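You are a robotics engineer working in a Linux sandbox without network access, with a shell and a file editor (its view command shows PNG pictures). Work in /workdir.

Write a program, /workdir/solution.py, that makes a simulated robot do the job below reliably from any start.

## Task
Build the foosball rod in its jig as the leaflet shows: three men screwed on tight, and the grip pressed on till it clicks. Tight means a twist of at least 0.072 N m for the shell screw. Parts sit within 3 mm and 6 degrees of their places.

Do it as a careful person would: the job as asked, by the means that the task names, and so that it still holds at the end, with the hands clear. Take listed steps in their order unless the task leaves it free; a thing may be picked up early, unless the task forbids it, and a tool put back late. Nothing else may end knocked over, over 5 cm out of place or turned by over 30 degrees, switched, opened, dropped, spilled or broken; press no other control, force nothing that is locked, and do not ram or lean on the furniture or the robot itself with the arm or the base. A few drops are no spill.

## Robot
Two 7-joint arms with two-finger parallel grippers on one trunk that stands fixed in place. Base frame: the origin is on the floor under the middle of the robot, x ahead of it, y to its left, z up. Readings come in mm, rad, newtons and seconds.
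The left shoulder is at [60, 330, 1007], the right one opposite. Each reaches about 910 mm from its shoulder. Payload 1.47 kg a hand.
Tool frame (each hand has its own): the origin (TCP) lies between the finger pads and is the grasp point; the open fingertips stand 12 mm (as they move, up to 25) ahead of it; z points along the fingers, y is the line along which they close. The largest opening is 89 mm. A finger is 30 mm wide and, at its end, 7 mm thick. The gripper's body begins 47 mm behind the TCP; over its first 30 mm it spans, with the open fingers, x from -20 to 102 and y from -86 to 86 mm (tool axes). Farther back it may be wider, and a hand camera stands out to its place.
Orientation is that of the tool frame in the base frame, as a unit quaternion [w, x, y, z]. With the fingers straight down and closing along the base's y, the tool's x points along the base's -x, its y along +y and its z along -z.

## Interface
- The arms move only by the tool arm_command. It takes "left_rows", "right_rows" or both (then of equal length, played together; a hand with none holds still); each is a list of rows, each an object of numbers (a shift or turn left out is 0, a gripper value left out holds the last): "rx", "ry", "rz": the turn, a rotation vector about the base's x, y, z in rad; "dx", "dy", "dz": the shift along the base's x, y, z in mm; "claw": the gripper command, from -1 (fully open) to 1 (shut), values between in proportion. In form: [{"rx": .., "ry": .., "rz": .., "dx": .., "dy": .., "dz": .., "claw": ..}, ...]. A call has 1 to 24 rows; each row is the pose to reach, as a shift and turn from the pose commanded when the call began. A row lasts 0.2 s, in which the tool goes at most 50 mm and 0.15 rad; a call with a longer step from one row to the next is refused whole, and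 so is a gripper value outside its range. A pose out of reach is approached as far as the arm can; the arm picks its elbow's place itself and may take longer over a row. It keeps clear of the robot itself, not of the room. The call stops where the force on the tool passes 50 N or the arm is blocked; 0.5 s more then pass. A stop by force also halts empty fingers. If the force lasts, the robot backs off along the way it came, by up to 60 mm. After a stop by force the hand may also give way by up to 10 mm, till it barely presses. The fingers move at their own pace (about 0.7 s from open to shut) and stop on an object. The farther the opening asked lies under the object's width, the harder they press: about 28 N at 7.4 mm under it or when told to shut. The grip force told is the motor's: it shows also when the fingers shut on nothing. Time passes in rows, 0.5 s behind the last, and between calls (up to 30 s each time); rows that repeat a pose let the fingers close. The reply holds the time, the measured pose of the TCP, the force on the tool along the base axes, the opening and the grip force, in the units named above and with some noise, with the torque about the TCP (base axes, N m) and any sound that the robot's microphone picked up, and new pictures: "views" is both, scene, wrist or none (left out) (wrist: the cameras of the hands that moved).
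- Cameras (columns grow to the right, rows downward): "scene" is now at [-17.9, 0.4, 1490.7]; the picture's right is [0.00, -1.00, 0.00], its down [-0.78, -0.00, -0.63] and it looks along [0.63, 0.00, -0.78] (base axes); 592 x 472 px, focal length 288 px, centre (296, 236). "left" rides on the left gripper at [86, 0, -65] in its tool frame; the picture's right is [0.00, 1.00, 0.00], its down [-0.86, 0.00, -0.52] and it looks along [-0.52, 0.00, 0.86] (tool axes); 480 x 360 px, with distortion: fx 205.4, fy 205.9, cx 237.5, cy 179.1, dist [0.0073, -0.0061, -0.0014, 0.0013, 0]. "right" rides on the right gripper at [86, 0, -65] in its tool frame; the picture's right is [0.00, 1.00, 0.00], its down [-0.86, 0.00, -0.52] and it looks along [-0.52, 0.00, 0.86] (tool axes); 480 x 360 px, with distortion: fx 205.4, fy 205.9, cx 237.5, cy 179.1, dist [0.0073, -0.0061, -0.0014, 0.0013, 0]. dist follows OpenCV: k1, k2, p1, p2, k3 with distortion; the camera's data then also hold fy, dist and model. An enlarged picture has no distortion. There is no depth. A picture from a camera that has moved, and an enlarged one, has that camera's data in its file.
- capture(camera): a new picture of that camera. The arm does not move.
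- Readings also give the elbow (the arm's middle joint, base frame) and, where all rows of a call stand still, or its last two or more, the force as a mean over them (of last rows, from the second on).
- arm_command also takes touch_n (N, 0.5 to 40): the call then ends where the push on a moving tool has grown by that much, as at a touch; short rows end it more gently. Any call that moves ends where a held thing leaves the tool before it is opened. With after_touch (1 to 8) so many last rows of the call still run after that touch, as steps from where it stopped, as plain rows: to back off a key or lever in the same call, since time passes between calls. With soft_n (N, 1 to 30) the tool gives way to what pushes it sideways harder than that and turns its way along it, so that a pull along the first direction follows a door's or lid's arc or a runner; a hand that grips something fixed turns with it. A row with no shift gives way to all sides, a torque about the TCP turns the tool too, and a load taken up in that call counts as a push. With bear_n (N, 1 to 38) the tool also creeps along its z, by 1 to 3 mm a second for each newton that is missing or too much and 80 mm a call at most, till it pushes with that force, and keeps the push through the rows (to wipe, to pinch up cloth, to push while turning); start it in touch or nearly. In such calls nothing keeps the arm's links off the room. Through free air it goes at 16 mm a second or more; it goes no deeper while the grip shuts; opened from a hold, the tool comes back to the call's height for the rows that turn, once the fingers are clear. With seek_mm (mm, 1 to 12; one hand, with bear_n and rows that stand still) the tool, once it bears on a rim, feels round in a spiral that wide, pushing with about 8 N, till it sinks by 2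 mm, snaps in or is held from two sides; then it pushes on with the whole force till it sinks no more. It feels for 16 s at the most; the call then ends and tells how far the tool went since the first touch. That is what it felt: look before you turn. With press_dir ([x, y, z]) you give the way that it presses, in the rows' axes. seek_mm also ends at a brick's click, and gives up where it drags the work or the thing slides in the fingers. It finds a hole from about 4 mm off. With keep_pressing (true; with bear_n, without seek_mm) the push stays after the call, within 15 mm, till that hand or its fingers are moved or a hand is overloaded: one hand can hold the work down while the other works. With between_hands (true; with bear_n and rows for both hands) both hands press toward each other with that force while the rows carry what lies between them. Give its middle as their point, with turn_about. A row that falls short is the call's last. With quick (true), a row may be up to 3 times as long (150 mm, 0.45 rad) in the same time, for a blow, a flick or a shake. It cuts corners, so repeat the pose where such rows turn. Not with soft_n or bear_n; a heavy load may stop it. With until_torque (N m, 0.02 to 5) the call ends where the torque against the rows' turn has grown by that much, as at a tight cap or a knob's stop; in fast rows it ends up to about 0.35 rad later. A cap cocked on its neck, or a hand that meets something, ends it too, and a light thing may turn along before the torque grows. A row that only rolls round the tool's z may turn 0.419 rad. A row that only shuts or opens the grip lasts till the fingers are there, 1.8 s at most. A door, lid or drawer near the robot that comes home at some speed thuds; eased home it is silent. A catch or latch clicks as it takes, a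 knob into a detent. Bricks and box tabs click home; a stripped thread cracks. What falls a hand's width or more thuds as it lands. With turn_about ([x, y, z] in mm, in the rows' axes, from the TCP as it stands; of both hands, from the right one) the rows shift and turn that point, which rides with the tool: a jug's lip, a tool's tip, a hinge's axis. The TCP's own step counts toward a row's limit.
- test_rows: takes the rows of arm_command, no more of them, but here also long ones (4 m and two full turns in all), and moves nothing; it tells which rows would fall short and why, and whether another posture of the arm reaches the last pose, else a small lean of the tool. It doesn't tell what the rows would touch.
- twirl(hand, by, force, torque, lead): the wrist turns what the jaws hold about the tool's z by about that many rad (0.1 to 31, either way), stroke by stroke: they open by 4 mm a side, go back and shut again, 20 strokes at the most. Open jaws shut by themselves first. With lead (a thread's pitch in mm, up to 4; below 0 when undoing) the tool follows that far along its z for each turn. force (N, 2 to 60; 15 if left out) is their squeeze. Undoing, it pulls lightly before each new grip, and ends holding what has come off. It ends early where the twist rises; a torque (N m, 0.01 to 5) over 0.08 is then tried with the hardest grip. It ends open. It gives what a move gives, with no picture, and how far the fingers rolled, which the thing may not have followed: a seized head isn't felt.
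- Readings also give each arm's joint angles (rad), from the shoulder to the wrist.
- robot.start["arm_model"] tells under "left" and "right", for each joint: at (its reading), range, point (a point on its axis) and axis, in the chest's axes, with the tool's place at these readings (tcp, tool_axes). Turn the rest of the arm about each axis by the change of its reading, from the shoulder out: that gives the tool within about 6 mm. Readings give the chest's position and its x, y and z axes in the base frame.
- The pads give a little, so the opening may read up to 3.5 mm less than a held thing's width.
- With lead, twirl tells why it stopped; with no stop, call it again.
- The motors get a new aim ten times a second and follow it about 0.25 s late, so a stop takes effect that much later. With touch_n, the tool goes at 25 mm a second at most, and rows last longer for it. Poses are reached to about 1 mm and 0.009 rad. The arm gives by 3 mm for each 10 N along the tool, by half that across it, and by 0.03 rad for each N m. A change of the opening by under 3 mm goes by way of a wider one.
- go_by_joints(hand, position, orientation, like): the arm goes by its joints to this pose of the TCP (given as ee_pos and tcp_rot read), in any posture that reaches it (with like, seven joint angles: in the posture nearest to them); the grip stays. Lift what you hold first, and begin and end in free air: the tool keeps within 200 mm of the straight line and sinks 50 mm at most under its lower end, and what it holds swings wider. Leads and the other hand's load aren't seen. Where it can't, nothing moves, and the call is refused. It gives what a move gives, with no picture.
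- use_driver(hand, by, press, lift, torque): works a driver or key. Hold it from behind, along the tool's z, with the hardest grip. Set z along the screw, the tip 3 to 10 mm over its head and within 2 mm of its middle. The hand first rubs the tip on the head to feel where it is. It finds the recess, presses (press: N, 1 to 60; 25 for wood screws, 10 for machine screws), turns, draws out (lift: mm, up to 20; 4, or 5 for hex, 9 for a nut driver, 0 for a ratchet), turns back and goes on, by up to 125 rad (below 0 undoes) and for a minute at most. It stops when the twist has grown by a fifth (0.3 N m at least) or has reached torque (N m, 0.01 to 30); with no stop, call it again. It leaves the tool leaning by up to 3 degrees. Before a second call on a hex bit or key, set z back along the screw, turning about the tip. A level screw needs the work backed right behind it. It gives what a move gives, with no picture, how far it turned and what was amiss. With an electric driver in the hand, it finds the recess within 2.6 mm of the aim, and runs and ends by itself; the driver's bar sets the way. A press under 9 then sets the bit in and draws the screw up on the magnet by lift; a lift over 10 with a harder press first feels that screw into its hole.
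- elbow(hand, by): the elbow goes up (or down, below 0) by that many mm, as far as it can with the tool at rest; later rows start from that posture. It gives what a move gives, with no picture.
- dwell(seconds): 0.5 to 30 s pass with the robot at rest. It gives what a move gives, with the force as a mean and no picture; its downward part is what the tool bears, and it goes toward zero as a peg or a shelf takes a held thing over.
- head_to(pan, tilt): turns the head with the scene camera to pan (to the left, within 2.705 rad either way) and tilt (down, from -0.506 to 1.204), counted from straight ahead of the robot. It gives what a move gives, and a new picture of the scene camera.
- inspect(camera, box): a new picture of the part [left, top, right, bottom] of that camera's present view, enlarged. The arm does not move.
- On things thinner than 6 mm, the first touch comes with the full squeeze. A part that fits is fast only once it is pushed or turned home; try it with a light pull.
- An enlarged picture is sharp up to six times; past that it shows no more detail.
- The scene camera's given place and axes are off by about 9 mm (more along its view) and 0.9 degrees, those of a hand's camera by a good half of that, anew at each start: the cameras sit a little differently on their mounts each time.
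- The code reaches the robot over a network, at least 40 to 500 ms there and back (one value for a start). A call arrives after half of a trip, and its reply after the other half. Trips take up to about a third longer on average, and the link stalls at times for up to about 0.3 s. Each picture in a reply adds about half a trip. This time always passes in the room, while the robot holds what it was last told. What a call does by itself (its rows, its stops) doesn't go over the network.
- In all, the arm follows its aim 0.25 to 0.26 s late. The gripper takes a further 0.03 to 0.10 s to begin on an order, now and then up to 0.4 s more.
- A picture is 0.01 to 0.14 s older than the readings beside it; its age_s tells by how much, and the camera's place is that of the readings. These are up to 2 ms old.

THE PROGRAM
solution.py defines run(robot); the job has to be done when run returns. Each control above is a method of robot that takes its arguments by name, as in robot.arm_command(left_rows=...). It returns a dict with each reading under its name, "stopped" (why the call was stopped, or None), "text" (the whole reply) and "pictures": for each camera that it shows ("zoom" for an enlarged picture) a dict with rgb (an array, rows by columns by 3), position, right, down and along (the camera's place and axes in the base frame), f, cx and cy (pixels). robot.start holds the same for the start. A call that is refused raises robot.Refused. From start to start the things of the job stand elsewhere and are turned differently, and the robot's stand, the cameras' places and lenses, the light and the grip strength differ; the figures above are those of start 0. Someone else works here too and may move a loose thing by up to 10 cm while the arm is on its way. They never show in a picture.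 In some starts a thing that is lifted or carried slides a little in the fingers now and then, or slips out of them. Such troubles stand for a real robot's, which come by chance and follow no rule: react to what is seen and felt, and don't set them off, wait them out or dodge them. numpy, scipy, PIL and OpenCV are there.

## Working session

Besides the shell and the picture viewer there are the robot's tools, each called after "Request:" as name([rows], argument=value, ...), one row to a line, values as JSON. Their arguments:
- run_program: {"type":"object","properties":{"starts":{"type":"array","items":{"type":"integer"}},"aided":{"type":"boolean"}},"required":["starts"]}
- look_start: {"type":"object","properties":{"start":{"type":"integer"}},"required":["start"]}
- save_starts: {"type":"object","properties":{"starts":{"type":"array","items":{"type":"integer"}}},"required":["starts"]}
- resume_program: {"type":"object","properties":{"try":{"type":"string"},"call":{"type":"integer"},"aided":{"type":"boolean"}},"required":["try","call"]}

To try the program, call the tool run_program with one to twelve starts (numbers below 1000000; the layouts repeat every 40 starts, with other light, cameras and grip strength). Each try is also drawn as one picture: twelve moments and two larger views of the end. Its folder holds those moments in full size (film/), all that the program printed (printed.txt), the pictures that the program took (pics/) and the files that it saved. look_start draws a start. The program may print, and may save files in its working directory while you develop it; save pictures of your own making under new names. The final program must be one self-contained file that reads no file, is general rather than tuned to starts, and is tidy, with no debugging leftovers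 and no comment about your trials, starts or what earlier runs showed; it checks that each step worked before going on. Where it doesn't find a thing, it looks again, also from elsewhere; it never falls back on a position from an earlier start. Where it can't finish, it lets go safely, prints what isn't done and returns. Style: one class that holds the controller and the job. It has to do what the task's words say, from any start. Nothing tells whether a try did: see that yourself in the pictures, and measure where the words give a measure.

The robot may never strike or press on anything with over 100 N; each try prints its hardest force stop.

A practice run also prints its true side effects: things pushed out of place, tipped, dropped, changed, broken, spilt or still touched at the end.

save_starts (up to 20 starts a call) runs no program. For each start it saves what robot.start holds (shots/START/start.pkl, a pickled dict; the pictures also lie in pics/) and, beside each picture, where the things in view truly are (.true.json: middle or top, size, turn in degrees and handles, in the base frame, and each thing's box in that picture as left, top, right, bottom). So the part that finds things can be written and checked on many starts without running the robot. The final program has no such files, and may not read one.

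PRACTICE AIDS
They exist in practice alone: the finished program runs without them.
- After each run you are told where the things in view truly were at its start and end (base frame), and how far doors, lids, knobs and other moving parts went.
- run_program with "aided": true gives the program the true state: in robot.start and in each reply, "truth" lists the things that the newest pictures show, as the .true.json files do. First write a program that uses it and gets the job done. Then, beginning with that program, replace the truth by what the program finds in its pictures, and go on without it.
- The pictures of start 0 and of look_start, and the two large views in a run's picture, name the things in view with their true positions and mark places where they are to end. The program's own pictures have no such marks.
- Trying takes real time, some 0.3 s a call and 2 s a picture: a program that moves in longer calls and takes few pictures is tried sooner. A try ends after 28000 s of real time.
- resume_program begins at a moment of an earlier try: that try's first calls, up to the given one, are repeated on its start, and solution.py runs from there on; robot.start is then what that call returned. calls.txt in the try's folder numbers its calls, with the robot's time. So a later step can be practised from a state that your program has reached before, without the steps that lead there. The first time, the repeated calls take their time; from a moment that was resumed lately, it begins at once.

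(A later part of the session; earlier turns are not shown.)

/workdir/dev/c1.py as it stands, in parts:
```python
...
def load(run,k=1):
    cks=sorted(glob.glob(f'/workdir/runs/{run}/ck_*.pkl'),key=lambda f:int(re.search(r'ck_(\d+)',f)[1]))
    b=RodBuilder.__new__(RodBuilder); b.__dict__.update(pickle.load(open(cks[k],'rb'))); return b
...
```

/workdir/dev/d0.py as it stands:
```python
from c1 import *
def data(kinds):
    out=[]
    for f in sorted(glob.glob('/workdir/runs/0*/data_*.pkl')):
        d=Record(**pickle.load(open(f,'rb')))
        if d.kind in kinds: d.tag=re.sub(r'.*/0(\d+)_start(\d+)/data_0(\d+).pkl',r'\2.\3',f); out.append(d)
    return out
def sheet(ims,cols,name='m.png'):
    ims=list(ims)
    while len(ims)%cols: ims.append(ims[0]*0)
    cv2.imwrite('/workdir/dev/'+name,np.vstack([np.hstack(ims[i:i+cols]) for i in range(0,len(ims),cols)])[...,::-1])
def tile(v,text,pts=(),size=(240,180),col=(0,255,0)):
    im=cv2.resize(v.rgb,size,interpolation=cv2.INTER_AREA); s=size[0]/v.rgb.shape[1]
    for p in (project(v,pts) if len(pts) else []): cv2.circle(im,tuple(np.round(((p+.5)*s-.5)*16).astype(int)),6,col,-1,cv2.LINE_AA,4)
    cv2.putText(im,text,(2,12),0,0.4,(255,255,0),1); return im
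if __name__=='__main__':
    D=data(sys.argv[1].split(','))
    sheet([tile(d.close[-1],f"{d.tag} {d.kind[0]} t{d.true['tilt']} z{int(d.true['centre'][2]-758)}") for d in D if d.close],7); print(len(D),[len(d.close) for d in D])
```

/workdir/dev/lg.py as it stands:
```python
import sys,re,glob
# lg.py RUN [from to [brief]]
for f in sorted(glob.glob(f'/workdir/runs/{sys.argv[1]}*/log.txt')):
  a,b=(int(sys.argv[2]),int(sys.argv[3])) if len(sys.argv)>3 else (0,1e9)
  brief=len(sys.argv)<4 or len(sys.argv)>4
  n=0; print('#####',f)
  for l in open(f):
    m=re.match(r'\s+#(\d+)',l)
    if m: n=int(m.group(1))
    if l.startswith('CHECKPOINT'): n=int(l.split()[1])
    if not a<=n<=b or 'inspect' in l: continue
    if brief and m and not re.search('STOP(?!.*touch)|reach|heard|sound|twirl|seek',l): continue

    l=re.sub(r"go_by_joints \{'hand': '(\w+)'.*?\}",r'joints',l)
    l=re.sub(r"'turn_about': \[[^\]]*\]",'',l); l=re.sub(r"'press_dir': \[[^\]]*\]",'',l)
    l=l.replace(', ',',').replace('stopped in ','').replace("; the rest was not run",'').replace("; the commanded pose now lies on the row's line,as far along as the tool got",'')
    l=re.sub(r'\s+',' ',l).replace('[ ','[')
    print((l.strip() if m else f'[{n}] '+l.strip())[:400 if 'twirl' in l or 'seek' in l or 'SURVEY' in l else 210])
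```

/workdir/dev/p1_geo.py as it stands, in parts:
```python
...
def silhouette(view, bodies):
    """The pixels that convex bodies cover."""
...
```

```bash
cd /workdir && for s in 45 49; do python3 dev/lg.py 040_start$s | awk '/####/||/inserting the middle screw \(/{p=1} /####/{print; p=0} p' | grep -E '####|LANDED|SEARCH|TROUBLE|DRAG|PICK|FIT screw|FIT shank|STOP|SLID' | grep -v 'held thing left' | cut -c1-135; done
```

```text
##### /workdir/runs/040_start45/log.txt
[297] PICK screw left 0.0 at [-203. 233. -1.] to [-19. 0. 17.]
[310] TROUBLE inserting the middle screw: the screw slipped out of the left hand
[324] SEARCH screw at [-98. -504. 0.] score 0.29 share 0.14 found [-119.9 -484. -14.5] x [0.11 -0.99 0.11] zz 0.99 1s
[324] SEARCH screw at [-120. -484. -15.] score 0.3 share 0.0 found [-142.6 -459. 11.9] x [0.43 0.25 0.87] zz 0.5 1s
[335] SEARCH screw at [-67. -193. 0.] score 0.82 share 0.43 found [-80.8 -177.1 12.1] x [-0.91 0.23 -0.36] zz 0.89 1s
[335] SEARCH screw at [-81. -177. 12.] score 0.8 share 0.33 found [-66.5 -185.9 22.1] x [0.11 -0.67 0.73] zz 0.68 1s
[347] SEARCH screw at [-67. 1. 0.] score 0.85 share 0.35 found [-77. 10.4 16.8] x [-0.88 0.21 -0.43] zz 0.87 1s
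[347] SEARCH screw at [-77. 10. 17.] score 0.99 share 0.32 found [-73.3 10.6 13.4] x [0.71 -0.39 0.59] zz 0.81 3s
[357] SEARCH screw at [-66. 193. 0.] score 0.7 share 0.42 found [-81. 197.9 8. ] x [-0.91 -0.16 -0.37] zz 0.92 2s
[357] SEARCH screw at [-81. 198. 8.] score 0.94 share 0.68 found [-99.3 191.4 29.4] x [0.92 0.34 0.2 ] zz 0.95 2s
[369] SEARCH screw at [-182. 184. 0.] score 1.85 share 0.74 found [-176. 190.2 -14.6] x [0.52 -0.85 0.11] zz 0.99 1s
[369] SEARCH screw at [-176. 190. -15.] score 1.85 share 0.74 found [-175.9 190.2 -14.6] x [0.52 -0.85 0.11] zz 0.99 1s
[369] LANDED screw (array([-178., 193., -15.]),30.0,83) mine (array([-176., 190., -15.]),-58,np.float64(0.74))
[370] DRAG screw [-176. 190. -15.]
[377] TROUBLE inserting the middle screw: the screw could not be gripped where it lay
[391] SEARCH screw at [-99. -505. 0.] score 0.34 share 0.19 found [-119.6 -479.1 -14.6] x [0.15 0.98 0.11] zz 0.99 1s
[391] SEARCH screw at [-120. -479. -15.] score 0.3 share 0.0 found [-142.1 -454.4 11.8] x [0.47 0.17 0.87] zz 0.5 1s
[402] SEARCH screw at [-67. -192. 0.] score 0.81 share 0.31 found [-65.3 -185.1 23.3] x [0.18 -0.57 0.8 ] zz 0.59 1s
[402] SEARCH screw at [-65. -185. 23.] score 1.01 share 0.3 found [-74.2 -178.9 12.7] x [-0.62 0.4 -0.68] zz 0.69 1s
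[414] SEARCH screw at [-67. 1. 0.] score 0.91 share 0.35 found [-77.3 10.8 16.2] x [-0.88 0.2 -0.43] zz 0.9 1s
[414] SEARCH screw at [-77. 11. 16.] score 1.05 share 0.38 found [-72.6 10.7 13.8] x [0.73 -0.39 0.57] zz 0.82 1s
[424] SEARCH screw at [-66. 193. 0.] score 0.71 share 0.3 found [-86.3 190.9 3.3] x [-0.26 -0.96 0.11] zz 0.99 1s
[424] SEARCH screw at [-86. 191. 3.] score 0.84 share 0.55 found [-107.6 185. 29.3] x [-0.88 0.35 -0.33] zz 0.93 1s
[436] SEARCH screw at [-183. 189. 0.] score 1.92 share 0.8 found [-176.5 195.5 -14.6] x [0.56 -0.82 0.11] zz 0.99 1s
[436] SEARCH screw at [-176. 196. -15.] score 1.92 share 0.8 found [-176.5 195.5 -14.6] x [0.56 -0.82 0.11] zz 0.99 1s
[436] DRAG screw [-176. 196. -15.]
[444] TROUBLE inserting the middle screw: the screw could not be gripped where it lay
[458] SEARCH screw at [-98. -503. 0.] score 0.3 share 0.15 found [-119.6 -482.1 -14.5] x [0.13 -0.99 0.11] zz 0.99 1s
[458] SEARCH screw at [-120. -482. -14.] score 0.3 share 0.0 found [-142.5 -456.9 10.4] x [0.38 0.32 0.87] zz 0.5 1s
[469] SEARCH screw at [-67. -193. 0.] score 0.82 share 0.42 found [-80.4 -177.3 12.8] x [-0.9 0.26 -0.36] zz 0.93 1s
[469] SEARCH screw at [-80. -177. 13.] score 0.82 share 0.24 found [-64.8 -184.2 24.1] x [0.36 -0.54 0.76] zz 0.63 1s
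[481] SEARCH screw at [-67. 1. 0.] score 0.8 share 0.31 found [-64.1 5.4 23.5] x [0.25 -0.53 0.81] zz 0.58 1s
[481] SEARCH screw at [-64. 5. 23.] score 1.04 share 0.31 found [-72.5 10.5 14.2] x [0.72 -0.38 0.58] zz 0.8 1s
[491] SEARCH screw at [-66. 193. 0.] score 0.71 share 0.29 found [-84. 189.3 3.2] x [-0.44 -0.89 0.11] zz 0.99 2s
[491] SEARCH screw at [-84. 189. 3.] score 0.7 share 0.4 found [-81.8 197.9 6.2] x [-0.89 -0.28 -0.35] zz 0.92 1s
[503] SEARCH screw at [-199. 191. 0.] score 1.8 share 0.69 found [-192.1 197.9 -14.5] x [-0. -0.99 0.11] zz 0.99 1s
[503] SEARCH screw at [-192. 198. -14.] score 1.81 share 0.7 found [-192.1 197.9 -14.5] x [-0.01 -0.99 0.11] zz 0.99 1s
[503] PICK screw left 4.9 at [-192. 198. -15.] to [-19. 0. 17.]
[507] FIT screw 0.92 moved [0.23 0.29 0. ] [0 0 -6] in jig [-191.9 214.6 -16.2]
[520] FIT shank 0.81 moved [-0.5 1.01 0.33] [0 -1 -9] in jig [-20. 0.9 32.6]
[527] SLID short 2.06 [-19.06 2.35 15.54]
[536] PICK screw left 0.1 at [85. 302. -1.] to [-19. 190. 17.]
[550] FIT shank 0.93 moved [0.11 0.47 0.32] [0 -1 -5] in jig [-18.3 190.7 33.3]
[553] TROUBLE inserting the left screw: the screw slipped out of the left hand
[567] SEARCH screw at [-98. -504. 0.] score 0.33 share 0.18 found [-119.5 -483.4 -14.4] x [0.11 -0.99 0.11] zz 0.99 1s
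[567] SEARCH screw at [-119. -483. -14.] score 0.3 share 0.0 found [-142.3 -458.3 12. ] x [0.38 0.32 0.87] zz 0.5 1s
[578] SEARCH screw at [-67. -192. 0.] score 0.82 share 0.44 found [-80.1 -177.6 13. ] x [-0.89 0.27 -0.38] zz 0.92 1s
[578] SEARCH screw at [-80. -178. 13.] score 0.8 share 0.31 found [-66.3 -185.8 22.1] x [0.1 -0.67 0.74] zz 0.65 1s
[590] SEARCH screw at [-66. 1. 0.] score 0.98 share 0.47 found [-79.1 12.7 12.5] x [-0.92 0.18 -0.35] zz 0.87 1s
[590] SEARCH screw at [-79. 13. 12.] score 0.93 share 0.41 found [-78.9 12.7 12.9] x [-0.9 0.21 -0.37] zz 0.92 1s
[600] SEARCH screw at [-66. 193. 0.] score 0.74 share 0.47 found [-86.4 185.4 3. ] x [-0.32 -0.72 -0.61] zz 0.78 1s
[600] SEARCH screw at [-86. 185. 3.] score 1.11 share 0.85 found [-108.9 191.6 33.8] x [0.36 -0.68 0.64] zz 0.76 2s
[612] SEARCH screw at [-172. -6. 0.] score 1.54 share 0.44 found [-169.7 -9.6 -14.5] x [0.1 0.99 0.11] zz 0.99 1s
[612] SEARCH screw at [-170. -10. -15.] score 1.54 share 0.44 found [-169.3 -5.4 -14.4] x [0.11 0.99 0.11] zz 0.99 1s
[612] LANDED screw (array([-19.,190., 22.]),-23.0,0) mine (array([166., 33., -1.]),-86,1.0)
[613] PICK screw right 5.8 at [-169. -5. -14.] to [-19. 190. 17.]
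[618] FIT screw 0.42 moved [-0.73 -2.1 0. ] [0 0 98] in jig [-169. -23.2 -16.1]
[626] TROUBLE inserting the left screw: the screw slipped out of the right hand
[640] SEARCH driver at [-134. -93. 0.] score 1.49 share 0.85 found [-139.1 -72.2 -5.4] x [-0.26 0.96 -0.06] zz 1.0 1s
[640] SEARCH driver at [-139. -72. -5.] score 1.49 share 0.85 found [-139.1 -72.2 -5.3] x [-0.26 0.96 -0.06] zz 1.0 1s
[650] SEARCH screw at [-99. -504. 0.] score 0.3 share 0.15 found [-119.9 -483.7 -14.4] x [0.12 -0.99 0.11] zz 0.99 1s
[650] SEARCH screw at [-120. -484. -14.] score 0.3 share 0.0 found [-145.2 -462.2 9.7] x [-0.5 -0.86 0.09] zz 1.0 1s
[661] SEARCH screw at [-66. 1. 0.] score 1.0 share 0.45 found [-79. 12.7 12.1] x [-0.91 0.19 -0.37] zz 0.91 2s
[661] SEARCH screw at [-79. 13. 12.] score 0.97 share 0.43 found [-79. 12.6 12.5] x [-0.92 0.17 -0.36] zz 0.93 1s
[673] SEARCH screw at [-67. -192. 0.] score 0.79 share 0.43 found [-80.6 -177.7 12.1] x [-0.89 0.2 -0.4 ] zz 0.91 1s
[673] SEARCH screw at [-81. -178. 12.] score 0.81 share 0.43 found [-80.8 -177.5 12.1] x [-0.9 0.21 -0.38] zz 0.91 1s
[683] SEARCH screw at [-66. 193. 0.] score 0.7 share 0.42 found [-80. 196.9 8.7] x [-0.92 -0.25 -0.29] zz 0.91 1s
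[683] SEARCH screw at [-80. 197. 9.] score 0.67 share 0.35 found [-63.9 195.7 24.1] x [0.25 -0.33 0.91] zz 0.41 1s
[695] SEARCH screw at [-146. 35. -8.] score 0.91 share 0.46 found [-170.3 35.3 -14.7] x [0.19 -0.98 0.11] zz 0.99 2s
[695] SEARCH screw at [-170. 35. -15.] score 0.87 share 0.38 found [-170.4 36.8 -14.5] x [-0.24 0.96 0.11] zz 0.99 1s
[702] PICK screw left 1.0 at [166. 33. -1.] to [-19. -190. 17.]
[716] TROUBLE inserting the right screw: the screw slipped out of the left hand
[730] SEARCH screw at [-99. -504. 0.] score 0.32 share 0.17 found [-119.8 -477.5 -14.5] x [0.16 0.98 0.11] zz 0.99 1s
[730] SEARCH screw at [-120. -477. -15.] score 0.38 share 0.0 found [-143.6 -453.3 -1. ] x [0. -0. 1.] zz 0.0 1s
[741] SEARCH screw at [-66. 1. 0.] score 0.86 share 0.34 found [-64.3 5.5 23.8] x [0.22 -0.48 0.85] zz 0.53 1s
[741] SEARCH screw at [-64. 6. 24.] score 1.02 share 0.31 found [-71.3 8.7 17.2] x [0.69 -0.4 0.6 ] zz 0.8 1s
[753] SEARCH screw at [-67. -192. 0.] score 0.8 share 0.32 found [-66.2 -185.5 22.6] x [0.17 -0.61 0.78] zz 0.62 1s
[753] SEARCH screw at [-66. -186. 23.] score 1.0 share 0.31 found [-74.2 -179.6 13.4] x [0.69 -0.46 0.57] zz 0.81 1s
[763] SEARCH screw at [-66. 193. 0.] score 0.67 share 0.25 found [-83. 187.9 3.3] x [-0.32 -0.94 0.11] zz 0.99 1s
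[763] SEARCH screw at [-83. 188. 3.] score 0.7 share 0.34 found [-107.1 180.3 32.6] x [0.61 0.05 0.79] zz 0.61 1s
[774] SEARCH screw at [-18. -189. 10.] score 1.29 share 0.55 found [-20. -192.2 30.7] x [0.39 0.4 0.83] zz 0.53 1s
[774] SEARCH screw at [-20. -192. 31.] score 1.29 share 0.59 found [-18.6 -188.2 30.1] x [0.16 -0.34 0.93] zz 0.37 1s
[774] LANDED screw (array([-20.,-190., 26.]),-161.0,9) mine (array([-19.,-188., 30.]),-65,np.float64(0.59))
[775] PICK screw right 1.5 at [-19. -188. 30.] to [-19. -190. 17.]
[779] FIT screw 0.42 moved [0.28 -2.65 0.01] [0 0 119] in jig [-23.7 -183.9 14.5]
[789] FIT shank 0.45 moved [0.11 -1.22 -0.2 ] [0 0 14] in jig [-19.2 -188.3 33.1]
[789] TROUBLE inserting the right screw: the screw has shifted in the fingers
[809] SEARCH screw at [-98. -505. 0.] score 0.33 share 0.18 found [-119.7 -484.2 -14.5] x [0.09 -0.99 0.11] zz 0.99 1s
[809] SEARCH screw at [-120. -484. -15.] score 0.3 share 0.0 found [-142.5 -459. 10.3] x [0.38 0.32 0.87] zz 0.5 1s
[820] SEARCH screw at [-66. -0. 0.] score 1.01 share 0.46 found [-79.2 12.6 12. ] x [-0.91 0.18 -0.36] zz 0.93 1s
[820] SEARCH screw at [-79. 13. 12.] score 0.97 share 0.32 found [-74.4 11.9 11.1] x [-0.68 0.32 -0.66] zz 0.74 1s
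[832] SEARCH screw at [-66. -192. 0.] score 0.81 share 0.41 found [-66.6 -197.9 13.1] x [0.24 -0.45 0.86] zz 0.49 1s
[832] SEARCH screw at [-67. -198. 13.] score 0.94 share 0.45 found [-81. -177.8 10.6] x [-0.95 0.09 -0.28] zz 0.96 1s
[842] SEARCH screw at [-66. 193. 0.] score 0.7 share 0.28 found [-84. 189. 3.3] x [-0.44 -0.89 0.11] zz 0.99 1s
[842] SEARCH screw at [-84. 189. 3.] score 0.67 share 0.37 found [-81.7 197.7 6.7] x [-0.9 -0.27 -0.35] zz 0.91 1s
[853] SEARCH screw at [-19. -189. 10.] score 1.29 share 0.61 found [-22.2 -191.3 26.9] x [0.52 0.31 0.8 ] zz 0.57 1s
[853] SEARCH screw at [-22. -191. 27.] score 1.33 share 0.64 found [-22.3 -191.4 27.1] x [0.52 0.34 0.79] zz 0.57 1s
[853] DRAG screw [-22. -191. 27.]
[860] TROUBLE inserting the right screw: the screw could not be gripped where it lay
[874] SEARCH screw at [-99. -504. 0.] score 0.31 share 0.16 found [-119.3 -482.3 -14.5] x [0.11 -0.99 0.11] zz 0.99 1s
[874] SEARCH screw at [-119. -482. -14.] score 0.29 share 0.0 found [-141.7 -456.7 11.3] x [0.56 0.47 0.68] zz 0.73 1s
[885] SEARCH screw at [-66. -194. 0.] score 0.72 share 0.43 found [-79. -181. 15.6] x [-0.91 0.21 -0.35] zz 0.88 1s
[885] SEARCH screw at [-79. -181. 16.] score 0.84 share 0.3 found [-62.9 -189.6 27.4] x [0.2 -0.59 0.78] zz 0.62 1s
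[897] SEARCH screw at [-66. 1. 0.] score 0.94 share 0.47 found [-79.2 12.5 12. ] x [-0.92 0.17 -0.36] zz 0.9 1s
[897] SEARCH screw at [-79. 13. 12.] score 0.94 share 0.47 found [-79.1 12.6 12. ] x [-0.92 0.17 -0.36] zz 0.93 1s
[907] SEARCH screw at [-66. 193. 0.] score 0.68 share 0.26 found [-84.3 189.7 3.3] x [-0.46 -0.88 0.11] zz 0.99 1s
[907] SEARCH screw at [-84. 190. 3.] score 0.76 share 0.47 found [-101.2 182.1 30.1] x [0.85 -0.33 0.4 ] zz 0.91 1s
[918] SEARCH screw at [-22. -191. 10.] score 1.28 share 0.61 found [-22.7 -192.2 27. ] x [0.55 0.32 0.77] zz 0.62 1s
[918] SEARCH screw at [-23. -192. 27.] score 1.28 share 0.61 found [-22.6 -192.3 26.9] x [0.53 0.33 0.78] zz 0.61 1s
[918] DRAG screw [-23. -192. 27.]
[926] TROUBLE inserting the right screw: the screw could not be gripped where it lay
[940] SEARCH screw at [-98. -504. 0.] score 0.29 share 0.14 found [-119.8 -483.7 -14.4] x [0.14 -0.98 0.11] zz 0.99 1s
[940] SEARCH screw at [-120. -484. -14.] score 0.3 share 0.0 found [-142.6 -458.6 11.9] x [0.38 0.32 0.87] zz 0.5 1s
[951] SEARCH screw at [-66. 1. 0.] score 0.86 share 0.32 found [-63.5 5. 25.3] x [0.24 -0.48 0.85] zz 0.51 1s
[951] SEARCH screw at [-64. 5. 25.] score 1.04 share 0.32 found [-72.9 10.3 13.7] x [0.74 -0.37 0.56] zz 0.8 1s
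[963] SEARCH screw at [-67. -192. 0.] score 0.78 share 0.43 found [-80.5 -178.4 12.1] x [-0.91 0.22 -0.36] zz 0.92 1s
[963] SEARCH screw at [-81. -178. 12.] score 0.77 share 0.34 found [-73.4 -180.4 13.9] x [-0.7 0.3 -0.65] zz 0.74 1s
[973] SEARCH screw at [-66. 192. 0.] score 0.69 share 0.29 found [-87.7 192.8 3.4] x [0.45 0.89 0.11] zz 0.99 1s
[973] SEARCH screw at [-88. 193. 3.] score 0.82 share 0.53 found [-110.4 187.3 30.7] x [0.49 -0.18 0.85] zz 0.51 1s
[984] SEARCH screw at [-23. -192. 10.] score 1.18 share 0.57 found [-23.5 -190.6 27.4] x [0.68 0.09 0.73] zz 0.68 1s
[984] SEARCH screw at [-24. -191. 27.] score 1.19 share 0.57 found [-23.5 -190.7 27.4] x [0.67 0.08 0.73] zz 0.64 1s
[984] PICK screw left 8.0 at [-23. -191. 27.] to [-125. -210. -16.]
[989] FIT screw 0.54 moved [-0.64 0.05 0.01] [0 0 -31] in jig [-35.6 -192.2 14.6]
[1001] PICK screw right 4.0 at [-125. -227. -15.] to [-19. -190. 17.]
[1006] FIT screw 0.97 moved [1.6 1.91 0.01] [0 0 18] in jig [-123.1 -211.6 -16.1]
[1018] FIT shank 0.73 moved [-0.21 -0.91 0.35] [0 -5 6] in jig [-19.7 -189.2 34.3]
[1019] TROUBLE inserting the right screw: the man is not to be seen in his nest
[1027] TROUBLE Not done: inserting the right screw; putting the screwdriver back; the grip
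##### /workdir/runs/040_start49/log.txt
[314] PICK screw left 0.3 at [-181. 182. -1.] to [-19. 0. 17.]
[326] TROUBLE inserting the middle screw: the screw slipped out of the left hand
[340] SEARCH screw at [64. -562. 0.] score 0.4 share 0.24 found [81.3 -587.6 23.6] x [0.37 0.55 0.75] zz 0.64 1s
[340] SEARCH screw at [81. -588. 24.] score 0.36 share 0.0 found [108.1 -610.9 -14.6] x [0.98 0.17 0.11] zz 0.99 1s
[350] SEARCH screw at [64. -516. 0.] score 0.24 share 0.09 found [45.2 -540.1 -14.4] x [0.93 -0.35 0.11] zz 0.99 1s
[350] SEARCH screw at [45. -540. -14.] score 0.28 share 0.0 found [22.7 -564.2 12. ] x [0.49 -0.09 0.87] zz 0.5 1s
[361] SEARCH screw at [-184. 184. 0.] score 1.91 share 0.79 found [-182.3 184.6 -0.8] x [-0. 0. 1.] zz 0.0 3s
[361] SEARCH screw at [-182. 185. -1.] score 1.92 share 0.8 found [-182.2 184.6 -0.8] x [-0. 0. 1.] zz 0.0 1s
[361] LANDED screw (array([-182., 185., -5.]),-37.0,0) mine (array([-182., 185., -1.]),159,np.float64(0.8))
[362] PICK screw left 0.1 at [-182. 185. -1.] to [-19. 0. 17.]
[377] FIT shank 0.93 moved [0.1 0.17 -0.36] [0 2 -7] in jig [-19.7 0.4 31.8]
[382] SLID short 3.32 [-16.82 -0.06 16.83]
[392] PICK screw left 0.6 at [-113. 66. -1.] to [-19. 190. 17.]
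[408] FIT shank 0.95 moved [0.15 0.88 0.57] [0 -2 -18] in jig [-19. 190.2 33.4]
[411] TROUBLE inserting the left screw: the screw slipped out of the left hand
[425] SEARCH screw at [64. -560. 0.] score 0.4 share 0.27 found [81. -583. 30.9] x [-0.09 0.39 0.92] zz 0.4 1s
[425] SEARCH screw at [81. -583. 31.] score 0.45 share 0.25 found [91.2 -557.7 57.8] x [0.26 0.5 0.83] zz 0.56 1s
[435] SEARCH screw at [64. -515. 0.] score 0.24 share 0.09 found [44.8 -539. -14.4] x [0.94 0.31 0.11] zz 0.99 1s
[435] SEARCH screw at [45. -539. -14.] score 0.29 share 0.0 found [20.8 -562.8 -1. ] x [0. 0. 1.] zz 0.0 1s
[446] SEARCH screw at [-65. -1. 0.] score 0.83 share 0.46 found [-78.4 12.8 13.3] x [-0.94 0.21 -0.29] zz 0.96 1s
[446] SEARCH screw at [-78. 13. 13.] score 0.83 share 0.48 found [-79. 12.7 12.9] x [-0.97 0.13 -0.22] zz 0.97 1s
[458] SEARCH screw at [-66. 192. 0.] score 0.75 share 0.29 found [-84.6 196.2 3.4] x [0.02 0.99 0.11] zz 0.99 1s
[458] SEARCH screw at [-85. 196. 3.] score 0.77 share 0.37 found [-82.9 184.7 3.8] x [-0.99 0.05 0.11] zz 0.99 1s
[471] SEARCH screw at [-66. -195. 0.] score 0.74 share 0.42 found [-63.7 -197.1 28. ] x [0.17 0.2 0.96] zz 0.27 2s
[471] SEARCH screw at [-64. -197. 28.] score 0.86 share 0.38 found [-63.2 -192.3 29.9] x [0.15 -0.66 0.74] zz 0.67 1s
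[482] SEARCH screw at [-18. 191. 10.] score 1.13 share 0.53 found [-22.5 192. 27.9] x [0.66 -0.27 0.7 ] zz 0.68 1s
[482] SEARCH screw at [-23. 192. 28.] score 1.05 share 0.43 found [-17.6 189.4 34.9] x [0.67 -0.15 0.73] zz 0.68 1s
[482] LANDED screw (array([-18.,190., 22.]),10.0,0) mine (array([162.,222., -1.]),43,1.0)
[488] PICK screw left 1.4 at [162. 222. -1.] to [-19. -190. 17.]
[502] TROUBLE inserting the right screw: the screw slipped out of the left hand
[516] SEARCH screw at [64. -563. 0.] score 0.47 share 0.32 found [43.6 -541.5 -14.8] x [0.06 -0.99 0.11] zz 0.99 1s
[516] SEARCH screw at [44. -542. -15.] score 0.29 share 0.0 found [20.7 -515.4 7.7] x [0.44 0.76 -0.48] zz 0.88 1s
[526] SEARCH screw at [64. -519. 0.] score 0.39 share 0.24 found [43.7 -496.7 -14.6] x [0.05 -0.99 0.11] zz 0.99 1s
[526] SEARCH screw at [44. -497. -15.] score 0.29 share 0.0 found [21.1 -472. 11.8] x [0.47 0.17 0.87] zz 0.5 1s
[537] SEARCH screw at [-65. -2. 0.] score 0.85 share 0.37 found [-74.2 11.7 11.5] x [-0.73 0.26 -0.63] zz 0.76 1s
[537] SEARCH screw at [-74. 12. 11.] score 0.76 share 0.34 found [-64.6 4.2 22.6] x [0.06 -0.67 0.74] zz 0.67 1s
[549] SEARCH screw at [-66. 192. 0.] score 0.78 share 0.39 found [-83.1 186.5 3.8] x [-0.97 0.24 0.11] zz 0.99 1s
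[549] SEARCH screw at [-83. 186. 4.] score 0.77 share 0.39 found [-83.1 187.4 3.9] x [-0.95 0.3 0.11] zz 0.99 1s
[562] SEARCH screw at [-66. -195. 0.] score 0.83 share 0.47 found [-78.9 -196.9 9.3] x [-0.85 0.25 -0.47] zz 0.88 1s
[562] SEARCH screw at [-79. -197. 9.] score 0.79 share 0.45 found [-79. -197.6 8.6] x [-0.85 0.25 -0.46] zz 0.87 1s
[574] SEARCH screw at [-23. -190. 10.] score 1.02 share 0.37 found [-5.1 -164.1 3.6] x [-0.06 0.99 0.11] zz 0.99 1s
[574] SEARCH screw at [-5. -164. 4.] score 1.06 share 0.57 found [-4.6 -157.3 14. ] x [-0.06 0.97 -0.23] zz 0.97 1s
[585] SEARCH screw at [-18. 191. 10.] score 1.0 share 0.4 found [-5.6 169.5 6.9] x [0.03 0.99 0.11] zz 0.99 1s
[585] SEARCH screw at [-6. 169. 7.] score 1.06 share 0.46 found [-5.4 169.4 7.2] x [0.04 0.99 0.11] zz 0.99 1s
[585] LANDED screw (array([37.,-89., 3.]),-157.0,83) mine None
[608] SEARCH screw at [65. -555. 0.] score 0.47 share 0.32 found [43. -529.5 -14.6] x [0.07 0.99 0.11] zz 0.99 1s
[608] SEARCH screw at [43. -529. -15.] score 0.3 share 0.0 found [20.5 -505.4 11.7] x [0.5 0. 0.87] zz 0.5 1s
[620] SEARCH screw at [-23. -190. 10.] score 1.03 share 0.38 found [-3.8 -165. 7.1] x [-0.02 0.99 0.11] zz 0.99 1s
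[620] SEARCH screw at [-4. -165. 7.] score 1.01 share 0.35 found [-4.8 -162.9 3.5] x [-0.03 0.99 0.11] zz 0.99 1s
[631] SEARCH screw at [-65. -1. 0.] score 0.81 share 0.44 found [-77.4 12.7 14.1] x [-0.91 0.24 -0.33] zz 0.93 1s
[631] SEARCH screw at [-77. 13. 14.] score 0.89 share 0.47 found [-79.7 -12. 11.1] x [-0.94 -0.16 -0.31] zz 0.93 1s
[643] SEARCH screw at [-66. 192. 0.] score 0.78 share 0.37 found [-83. 185.8 3.8] x [-0.99 0.13 0.11] zz 0.99 1s
[643] SEARCH screw at [-83. 186. 4.] score 0.81 share 0.4 found [-83. 184.9 3.8] x [-0.99 0.05 0.11] zz 0.99 1s
[655] SEARCH screw at [-18. 191. 10.] score 1.01 share 0.42 found [-6.2 168.7 6.8] x [-0.04 0.99 0.11] zz 0.99 1s
[655] SEARCH screw at [-6. 169. 7.] score 1.08 share 0.59 found [-3.7 151. 14.9] x [-0.01 -1. -0.04] zz 0.98 1s
[668] SEARCH screw at [-66. -196. 0.] score 0.76 share 0.4 found [-78.6 -197. 9.2] x [-0.85 0.23 -0.47] zz 0.88 1s
[668] SEARCH screw at [-79. -197. 9.] score 0.72 share 0.39 found [-63. -192.6 29.4] x [0.16 -0.66 0.73] zz 0.68 1s
[684] SEARCH screw at [19. -13. 0.] score 1.13 share 0.45 found [-4.2 -33.7 15.7] x [-0.23 -0.89 -0.39] zz 0.85 1s
[684] SEARCH screw at [-4. -34. 16.] score 1.08 share 0.42 found [-4.7 -33.4 14.9] x [-0.25 -0.86 -0.44] zz 0.84 1s
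[712] SEARCH screw at [12. 20. 0.] score 1.22 share 0.58 found [-3.3 29.1 17.5] x [-0.06 -0.98 -0.2 ] zz 0.92 1s
[712] SEARCH screw at [-3. 29. 18.] score 1.18 share 0.54 found [-3. 28.8 18.3] x [-0.06 -0.98 -0.17] zz 0.96 3s
[712] PICK screw left 7.5 at [-3. 29. 18.] to [-125. 30. -16.]
[716] FIT screw 0.67 moved [-0.73 -1.6 0.01] [0 0 37] in jig [-3.6 46.3 21.9]
[725] TROUBLE inserting the right screw: the fingers did not get the screw
[740] SEARCH screw at [65. -557. 0.] score 0.46 share 0.31 found [43.2 -534.5 -14.6] x [0.05 -0.99 0.11] zz 0.99 1s
[740] SEARCH screw at [43. -534. -15.] score 0.3 share 0.0 found [19.1 -512. 11.7] x [-0.09 -0.49 0.87] zz 0.5 1s
[750] SEARCH screw at [64. -515. 0.] score 0.29 share 0.14 found [42.2 -491.1 -14.9] x [-0.18 -0.98 0.11] zz 0.99 1s
[750] SEARCH screw at [42. -491. -15.] score 0.3 share 0.0 found [19.7 -466.7 11.5] x [0.49 0.09 0.87] zz 0.5 1s
[762] SEARCH screw at [-67. -194. 0.] score 0.75 share 0.38 found [-79.7 -196.9 9. ] x [-0.85 0.23 -0.48] zz 0.88 1s
[762] SEARCH screw at [-80. -197. 9.] score 0.8 share 0.46 found [-80.3 -197.1 8.5] x [-0.87 0.27 -0.41] zz 0.91 1s
[773] SEARCH screw at [-68. -1. 0.] score 0.84 share 0.45 found [-80.8 12.5 11.8] x [-0.95 0.13 -0.27] zz 0.93 1s
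[773] SEARCH screw at [-81. 12. 12.] score 0.89 share 0.44 found [-80.1 12.1 12.9] x [-0.91 0.22 -0.36] zz 0.93 1s
[785] SEARCH screw at [-67. 192. 0.] score 0.77 share 0.31 found [-79.7 197.2 3.5] x [0.12 0.99 0.11] zz 0.99 1s
[785] SEARCH screw at [-80. 197. 3.] score 0.77 share 0.37 found [-83.3 184.7 3.8] x [-0.99 0.06 0.11] zz 0.99 1s
[797] SEARCH screw at [-4. 30. 10.] score 1.17 share 0.54 found [-5.5 28.3 16.1] x [0.07 -0.99 0.14] zz 0.93 1s
[797] SEARCH screw at [-5. 28. 16.] score 1.2 share 0.54 found [-5.6 28.6 15.6] x [0.06 -0.99 0.13] zz 0.92 1s
[797] DRAG screw [-6. 29. 16.]
[805] TROUBLE inserting the right screw: the screw could not be gripped where it lay
[819] SEARCH screw at [64. -565. 0.] score 0.46 share 0.31 found [43.4 -542.9 -14.8] x [0.05 -0.99 0.11] zz 0.99 1s
[819] SEARCH screw at [43. -543. -15.] score 0.28 share 0.0 found [19.8 -520.4 11.5] x [0.09 -0.49 0.87] zz 0.5 1s
[830] SEARCH screw at [-68. -2. 0.] score 0.86 share 0.47 found [-79.7 11.7 12.9] x [-0.92 0.19 -0.34] zz 0.9 1s
[830] SEARCH screw at [-80. 12. 13.] score 0.85 share 0.47 found [-79.8 11.9 12.7] x [-0.93 0.18 -0.32] zz 0.94 1s
[842] SEARCH screw at [-67. 191. 0.] score 0.76 share 0.45 found [-80.4 183.1 9.1] x [-0.86 0.28 -0.43] zz 0.9 1s
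[842] SEARCH screw at [-80. 183. 9.] score 0.76 share 0.3 found [-79.6 197.1 3.5] x [0.12 0.99 0.11] zz 0.99 1s
[855] SEARCH screw at [-67. -195. 0.] score 0.73 share 0.41 found [-79.3 -196.2 10.4] x [-0.84 0.22 -0.5 ] zz 0.87 1s
[855] SEARCH screw at [-79. -196. 10.] score 0.82 share 0.47 found [-80.1 -197.3 8.5] x [-0.86 0.27 -0.44] zz 0.86 1s
[866] SEARCH screw at [-6. 29. 10.] score 1.23 share 0.58 found [-5.3 28.7 16.2] x [0.01 -1. 0.01] zz 1.0 1s
[866] SEARCH screw at [-5. 29. 16.] score 1.29 share 0.62 found [-5.1 29. 17. ] x [0. -1. -0.01] zz 0.95 1s
[866] PICK screw right 9.2 at [-5. 29. 17.] to [-125. 0. -16.]
[871] FIT screw 0.55 moved [-4.14 -1.35 0.01] [0 0 64] in jig [-6.5 50.1 17.9]
[877] TROUBLE inserting the right screw: the fingers did not get the screw
[892] SEARCH screw at [64. -561. 0.] score 0.45 share 0.29 found [78.7 -587.5 -14.9] x [0.04 0.99 0.1 ] zz 0.99 1s
[892] SEARCH screw at [79. -587. -15.] score 0.38 share 0.14 found [76.1 -608.4 -3.6] x [0.33 0.57 0.75] zz 0.66 1s
[902] SEARCH screw at [64. -517. 0.] score 0.43 share 0.28 found [43.4 -495.2 -14.6] x [0.06 -0.99 0.11] zz 0.99 1s
[902] SEARCH screw at [43. -495. -15.] score 0.3 share 0.0 found [20.7 -470.4 11.8] x [0.43 0.25 0.87] zz 0.5 1s
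[913] SEARCH screw at [-67. 192. 0.] score 0.79 share 0.39 found [-83.2 184.1 3.7] x [-0.99 0. 0.11] zz 0.99 1s
[913] SEARCH screw at [-83. 184. 4.] score 0.76 share 0.27 found [-79.8 197.1 3.5] x [0.12 0.99 0.11] zz 0.99 1s
[925] SEARCH screw at [-68. -2. 0.] score 0.87 share 0.47 found [-79.9 12.1 12.7] x [-0.92 0.2 -0.34] zz 0.91 1s
[925] SEARCH screw at [-80. 12. 13.] score 0.87 share 0.5 found [-81.3 -12.1 10.6] x [-0.94 -0.12 -0.32] zz 0.94 1s
[938] SEARCH screw at [-67. -194. 0.] score 0.74 share 0.4 found [-80.1 -196.8 9.5] x [-0.85 0.25 -0.46] zz 0.88 1s
[938] SEARCH screw at [-80. -197. 10.] score 0.76 share 0.42 found [-80.1 -197.1 9.2] x [-0.87 0.29 -0.41] zz 0.89 1s
[949] SEARCH screw at [-5. 33. 10.] score 1.2 share 0.51 found [-4. 29.4 17.4] x [0.11 -0.97 0.21] zz 0.93 1s
[949] SEARCH screw at [-4. 29. 17.] score 1.2 share 0.51 found [-4.5 29.7 16.3] x [0.07 -0.99 0.13] zz 0.96 1s
[949] DRAG screw [-4. 30. 16.]
[957] TROUBLE inserting the right screw: the screw could not be gripped where it lay
[959] TROUBLE Not done: inserting the right screw; putting the screwdriver back; the grip
```

```bash
cd /workdir && python3 dev/lg.py 040_start45 372 377 | cut -c1-200; for s in 46 47 48 50; do python3 dev/lg.py 040_start$s | grep -E '####|LANDED|TROUBLE.*(not|shifted)|DRAG|SEARCH.*score 1\.[2-9].*found' | awk '!/SEARCH/ || !seen[$1]++' | sed 's/np.float64//; s/array//g' | cut -c1-125; done
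```

```text
##### /workdir/runs/040_start45/log.txt
#372 t594 joints lx0 [300.0,560.4,1060.5] F[-0.6,0.1,0.1] T[0.0,-0.01,0.01] w45.1 g0.1
#373 t599 joints rx0 [409.2,206.4,864.2] F[-0.1,-0.1,1.3] T[0.02,0.03,-0.03] w45.4 g0.1
#374 t601 rx4 [409.9,206.8,792.5] F[-0.3,-0.1,0.0] T[0.02,0.01,0.0] w0.0 g20.7
#375 t604 {'touch_n': 3} rx14 [410.0,206.0,773.5] F[-0.6,-0.3,1.2] T[-0.01,-0.02,0.01] w0.0 g20.3 q[0.9,0.81,0.13,1.43,-0.12,0.91,-2.08] STOP:row 13 (right hand): touch
#376 t608 {'bear_n': 4,,'touch_n': 8} rx12 [384.8,231.3,765.4] F[0.9,-0.1,0.0] T[0.01,0.01,-0.02] w0.0 g19.8 q[0.95,0.86,0.14,1.38,-0.13,0.92,-2.02]
#377 t609 rx5 [385.4,230.3,804.9] F[-0.3,0.0,0.5] T[0.0,0.02,0.06] w0.0 g20.0
[377] TROUBLE inserting the middle screw: the screw could not be gripped where it lay
##### /workdir/runs/040_start46/log.txt
[186] SEARCH grip at [-81. -498. 0.] score 1.82 share 0.85 found [-79.7 -482.6 -1.6] x [-0.02 1. -0. ] zz 1.0 1s
[238] SEARCH screw at [78. 2. 0.] score 1.71 share 0.56 found [77.9 2.4 -0.9] x [-0. -0. 1.] zz 0.0 1s
[238] LANDED grip (([-80.,-482., -2.]),154.0,90) mine (([-80.,-483., -2.]),91,(0.85))
[462] SEARCH screw at [-135. -55. 0.] score 1.7 share 0.59 found [-128.7 -76.2 -14.9] x [-0.01 -0.99 0.11] zz 0.99 1s
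[462] LANDED screw (([-3.,-4.,29.]),-62.0,84) mine (([-129., -77., -15.]),-91,(0.59))
[496] TROUBLE inserting the middle screw: the screw has shifted in the fingers
[516] SEARCH driver at [-154. -224. 0.] score 1.28 share 0.7 found [-144.5 -179.2 -4.1] x [0.15 0.99 -0.04] zz 0.94 1s
[655] SEARCH driver at [-154. -224. 0.] score 1.27 share 0.68 found [-144.7 -179.6 -4.1] x [0.15 0.99 -0.04] zz 0.99 2s
[730] LANDED screw (([-19.,190., 22.]),42.0,0) mine (([-23.,193., 27.]),-24,(0.55))
[764] SEARCH driver at [-154. -224. 0.] score 1.43 share 0.88 found [-146.7 -192.7 -3.5] x [0.15 0.99 -0.04] zz 0.99 1s
[818] SEARCH screw at [-60. 268. 0.] score 1.89 share 0.82 found [-48.3 272.8 -14.4] x [-0.03 0.99 0.11] zz 0.99 1s
[818] LANDED screw (([-48.,269.,-15.]),25.0,83) mine (([-48.,273.,-14.]),92,(0.81))
[904] SEARCH driver at [-154. -224. 0.] score 1.29 share 0.69 found [-144.8 -179.7 -4.6] x [0.15 0.99 -0.04] zz 0.99 1s
[912] SEARCH grip at [-22. -488. 0.] score 1.84 share 0.86 found [-15.1 -503.3 -1.7] x [-0.34 0.94 0.01] zz 0.99 1s
[912] LANDED grip (([-15.,-503., -2.]),3.0,90) mine (([-15.,-503., -2.]),-70,(0.86))
##### /workdir/runs/040_start47/log.txt
[131] SEARCH back at [-123. 213. 0.] score 1.84 share 0.98 found [-108. 208.9 7.7] x [-0.95 0.23 -0.2 ] zz 0.97 2s
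[366] SEARCH screw at [-169. 342. 0.] score 1.95 share 0.85 found [-160.5 350.6 -14.3] x [0.45 -0.88 0.11] zz 0.99 1s
[366] LANDED screw (([-162., 354., -15.]),-153.0,83) mine (([-161., 351., -14.]),-63,(0.86))
[472] LANDED screw (([-114., 83., -15.]),137.0,83) mine (([-112., 87., -15.]),47,(0.93))
[473] DRAG screw [-112. 87. -15.]
[480] TROUBLE inserting the left screw: the screw could not be gripped where it lay
[527] DRAG screw [-115. 78. -14.]
[535] TROUBLE inserting the left screw: the screw could not be gripped where it lay
[684] SEARCH screw at [-30. -158. 0.] score 1.56 share 0.77 found [-34.4 -155. 3.4] x [0.26 -0.96 0.11] zz 0.99 1s
[684] LANDED screw (([-34.,-151., 3.]),-142.0,83) mine (([-34.,-155., 3.]),-75,(0.76))
[774] TROUBLE the grip: the grip has shifted in the fingers
[788] SEARCH grip at [82. -453. 0.] score 1.93 share 0.93 found [91.6 -469.7 -1.5] x [0.4 -0.92 -0.01] zz 0.99 1s
[788] LANDED grip (([93.,-469., -2.]),23.0,90) mine (([92.,-470., -1.]),113,(0.93))
##### /workdir/runs/040_start48/log.txt
[342] SEARCH screw at [-65. -1. 0.] score 1.83 share 0.92 found [-39.7 1.9 26. ] x [-0.97 0.04 -0.23] zz 0.96 2s
[342] LANDED screw (([-36., 2., 27.]),178.0,103) mine (([-40., 2., 26.]),177,(0.92))
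[351] TROUBLE inserting the middle screw: the fingers did not get the screw
[402] SEARCH screw at [-65. -2. 0.] score 1.25 share 0.54 found [-38.8 -11.1 20.9] x [-0.58 -0.61 -0.54] zz 0.81 1s
[411] TROUBLE inserting the middle screw: the fingers did not get the screw
[452] SEARCH screw at [-45. -24. 11.] score 1.66 share 0.82 found [-49.5 -31.5 3.9] x [0.44 0.89 0.11] zz 0.99 1s
[591] SEARCH screw at [35. 143. 0.] score 1.79 share 0.8 found [31.9 143.3 3.6] x [0.7 0.71 0.11] zz 0.99 1s
[591] LANDED screw (([29.,141., 3.]),-43.0,84) mine (([32.,143., 4.]),45,(0.79))
[713] SEARCH screw at [-19. -117. 0.] score 1.69 share 0.85 found [-23.2 -114.8 3.8] x [0.8 -0.59 0.11] zz 0.99 1s
[713] LANDED screw (([-25.,-113., 3.]),47.0,84) mine (([-23.,-115., 4.]),-37,(0.84))
[797] SEARCH grip at [-8. -496. 0.] score 1.93 share 0.94 found [-4.1 -514.8 -2. ] x [0.01 -1. -0.01] zz 1.0 1s
[797] LANDED grip (([-3.,-515., -2.]),-26.0,90) mine (([-4.,-515., -2.]),-89,(0.95))
##### /workdir/runs/040_start50/log.txt
[90] TROUBLE the middle back shell: the fingers did not get the back shell
[104] SEARCH back at [-133. 343. 0.] score 1.91 share 0.97 found [-129.5 347.8 -10.8] x [1. -0.08 0.01] zz 1.0 2s
[131] SEARCH back at [2. 20. 0.] score 1.7 share 0.92 found [-15.1 21.8 11.3] x [0.99 -0.13 0.01] zz 1.0 3s
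[170] SEARCH back at [21. -40. 0.] score 1.57 share 0.97 found [-12.1 -36.5 15.3] x [1. 0.09 0. ] zz 0.0 2s
[170] DRAG back [-12. -36. 15.]
[176] TROUBLE the middle back shell: the back shell could not be gripped where it lay
[189] SEARCH back at [20. -76. 0.] score 1.59 share 0.97 found [-12.9 -71.1 15.7] x [1. 0.1 0. ] zz 0.0 2s
[218] SEARCH back at [-109. -355. 0.] score 1.92 share 0.98 found [-109.1 -362.4 -10.3] x [1. -0. 0.01] zz 1.0 2s
[311] SEARCH grip at [-67. -373. 0.] score 1.8 share 0.87 found [-56.2 -351. -1.9] x [-0.32 -0.95 -0. ] zz 1.0 1s
[311] LANDED grip (([-57.,-351., -2.]),-19.0,90) mine (([-56.,-351., -2.]),-109,(0.87))
[315] TROUBLE the rod: the grip is not where it was
[328] SEARCH grip at [-66. -370. 0.] score 1.85 share 0.92 found [-56.1 -351.2 -2.2] x [0.32 0.95 0. ] zz 1.0 1s
[477] SEARCH screw at [-199. 162. 0.] score 1.7 share 0.61 found [-197.8 161.3 -1.1] x [-0. -0. 1.] zz 0.0 1s
[477] LANDED screw (([-198., 162., -5.]),106.0,0) mine (([-198., 161., -1.]),-179,(0.64))
[572] SEARCH screw at [-150. 4. 0.] score 1.51 share 0.48 found [-144.2 -20.6 -14.4] x [-0.01 -0.99 0.11] zz 0.99 2s
[572] LANDED screw (([-19.,190., 22.]),-18.0,0) mine (([89.,18.,-1.]),86,1.0)
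[631] SEARCH driver at [78. 163. 0.] score 1.38 share 0.78 found [76.6 154.7 12.1] x [-0.86 0.43 0.27] zz 0.96 1s
[668] SEARCH screw at [79. 14. 0.] score 1.63 share 0.48 found [82.6 13.2 -0.9] x [-0. 0. 1.] zz 0.0 1s
[668] LANDED screw (([83.,13.,-5.]),-93.0,0) mine (([82.,13.,-1.]),170,(0.61))
```

```bash
cd /workdir/dev && cat > d14.py <<'EOF'
from d1 import *
ims=[]
for f in ('040_start46/search_0462','040_start50/search_0572','040_start45/search_0612'):
    views,kind,centre,jig,known=pickle.load(open(f'/workdir/runs/{f}_screw.pkl','rb'))
    for v in views:
        im=v.rgb.copy(); m=silhouette(v,known); c,_=cv2.findContours(m,cv2.RETR_LIST,cv2.CHAIN_APPROX_NONE); cv2.drawContours(im,c,-1,(0,255,0),1); ims.append(cv2.resize(im,(400,300),interpolation=cv2.INTER_AREA))
ims.append(cv2.resize(cv2.imread(glob.glob('/workdir/runs/040_start50/fit_031[345].jpg')[0])[...,::-1],(400,300)))
ims.append(cv2.resize(cv2.imread(glob.glob('/workdir/runs/040_start47/fit_077[34].jpg')[0])[...,::-1],(400,300)))
sheet(ims,4)
EOF
python3 d14.py; cd ..; python3 dev/lg.py 040_start50 311 316 b | cut -c1-150;  python3 dev/lg.py 040_start47 760 775 b | cut -c1-150; grep -h 'FIT driver' runs/035_start*/log.txt | awk 'NR%7==1' | head -12 | cut -c1-100
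```

```text
##### /workdir/runs/040_start50/log.txt
[311] SEARCH grip at [-67. -373. 0.] score 1.8 share 0.87 found [-56.2 -351. -1.9] x [-0.32 -0.95 -0. ] zz 1.0 1s
[311] SEARCH grip at [-56. -351. -2.] score 1.8 share 0.87 found [-56.2 -351. -1.8] x [-0.32 -0.95 -0. ] zz 1.0 2s
[311] SURVEY [('rod',121,25,1.0),('driver',-151,-118,1.0),('front',-74,-440,1.0),('front',-111,-299,1.0),('front',-127,-523,1.0),('screw',-200,160,1.0
[311] LANDED grip (array([-57.,-351., -2.]),-19.0,90) mine (array([-56.,-351., -2.]),-109,np.float64(0.87))
[312] PICK grip right 1.5 at [-56. -351. -2.] to [70. -450. -2.]
[315] FIT grip 0.59 moved [-0.12 -0.81 0.13] [1 0 6] in jig [-56.8 -350.7 -1.7]
[315] TROUBLE the rod: the grip is not where it was
##### /workdir/runs/040_start47/log.txt
[770] SLID short 23.0 [1.52 -516.6 12.87]
[774] FIT grip 0.47 moved [-0.66 0.1 -13.45] [-1 -1 -1] in jig [-0.3 -513.4 -0.6]
[774] TROUBLE the grip: the grip has shifted in the fingers
FIT driver 0.82 moved [-1.59 -3.1  -0.42] [  0  -2 -30] in jig [-146.7  -81.6   -5.4]
FIT driver 0.81 moved [-1.72 -2.46 -0.6 ] [  0  -1 -10] in jig [-155.2 -134.6   -5.3]
FIT driver 0.79 moved [-1.87 -0.85 -0.6 ] [ 0 -1 10] in jig [-165.4 -118.5   -5.5]
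FIT driver 0.87 moved [-1.57 -1.38 -0.57] [ 0 -2  9] in jig [-137.2  -90.1   -5.3]
FIT driver 0.84 moved [0.07 0.01 0.1 ] [ 0 -5 -6] in jig [-55.8 119.7 143.8]
FIT driver 0.80 moved [ 0.92  1.12 -0.73] [0 2 4] in jig [ -54.  -122.   144.5]
FIT driver 0.82 moved [-0.03  2.53 -0.6 ] [ 0 -2  4] in jig [-136.5 -150.9   -6.5]
FIT driver 0.92 moved [-0.86 -1.58 -0.78] [ 0 -3 14] in jig [-147.2  -49.4   -5.7]
FIT driver 0.75 moved [ 0.34  0.23 -0.15] [ 0 -3  6] in jig [-55.8 120.5 145.5]
FIT driver 0.83 moved [ 1.04  0.11 -0.59] [ 0 -2  4] in jig [-137.7 -152.2   -6.4]
FIT driver 0.79 moved [ 2.73 -1.3  -0.47] [  0  -3 -13] in jig [-142.4 -154.    -5.9]
FIT driver 0.85 moved [-1.32 -0.85 -0.35] [ 0 -2 -5] in jig [-175.1 -111.    -5.8]
```

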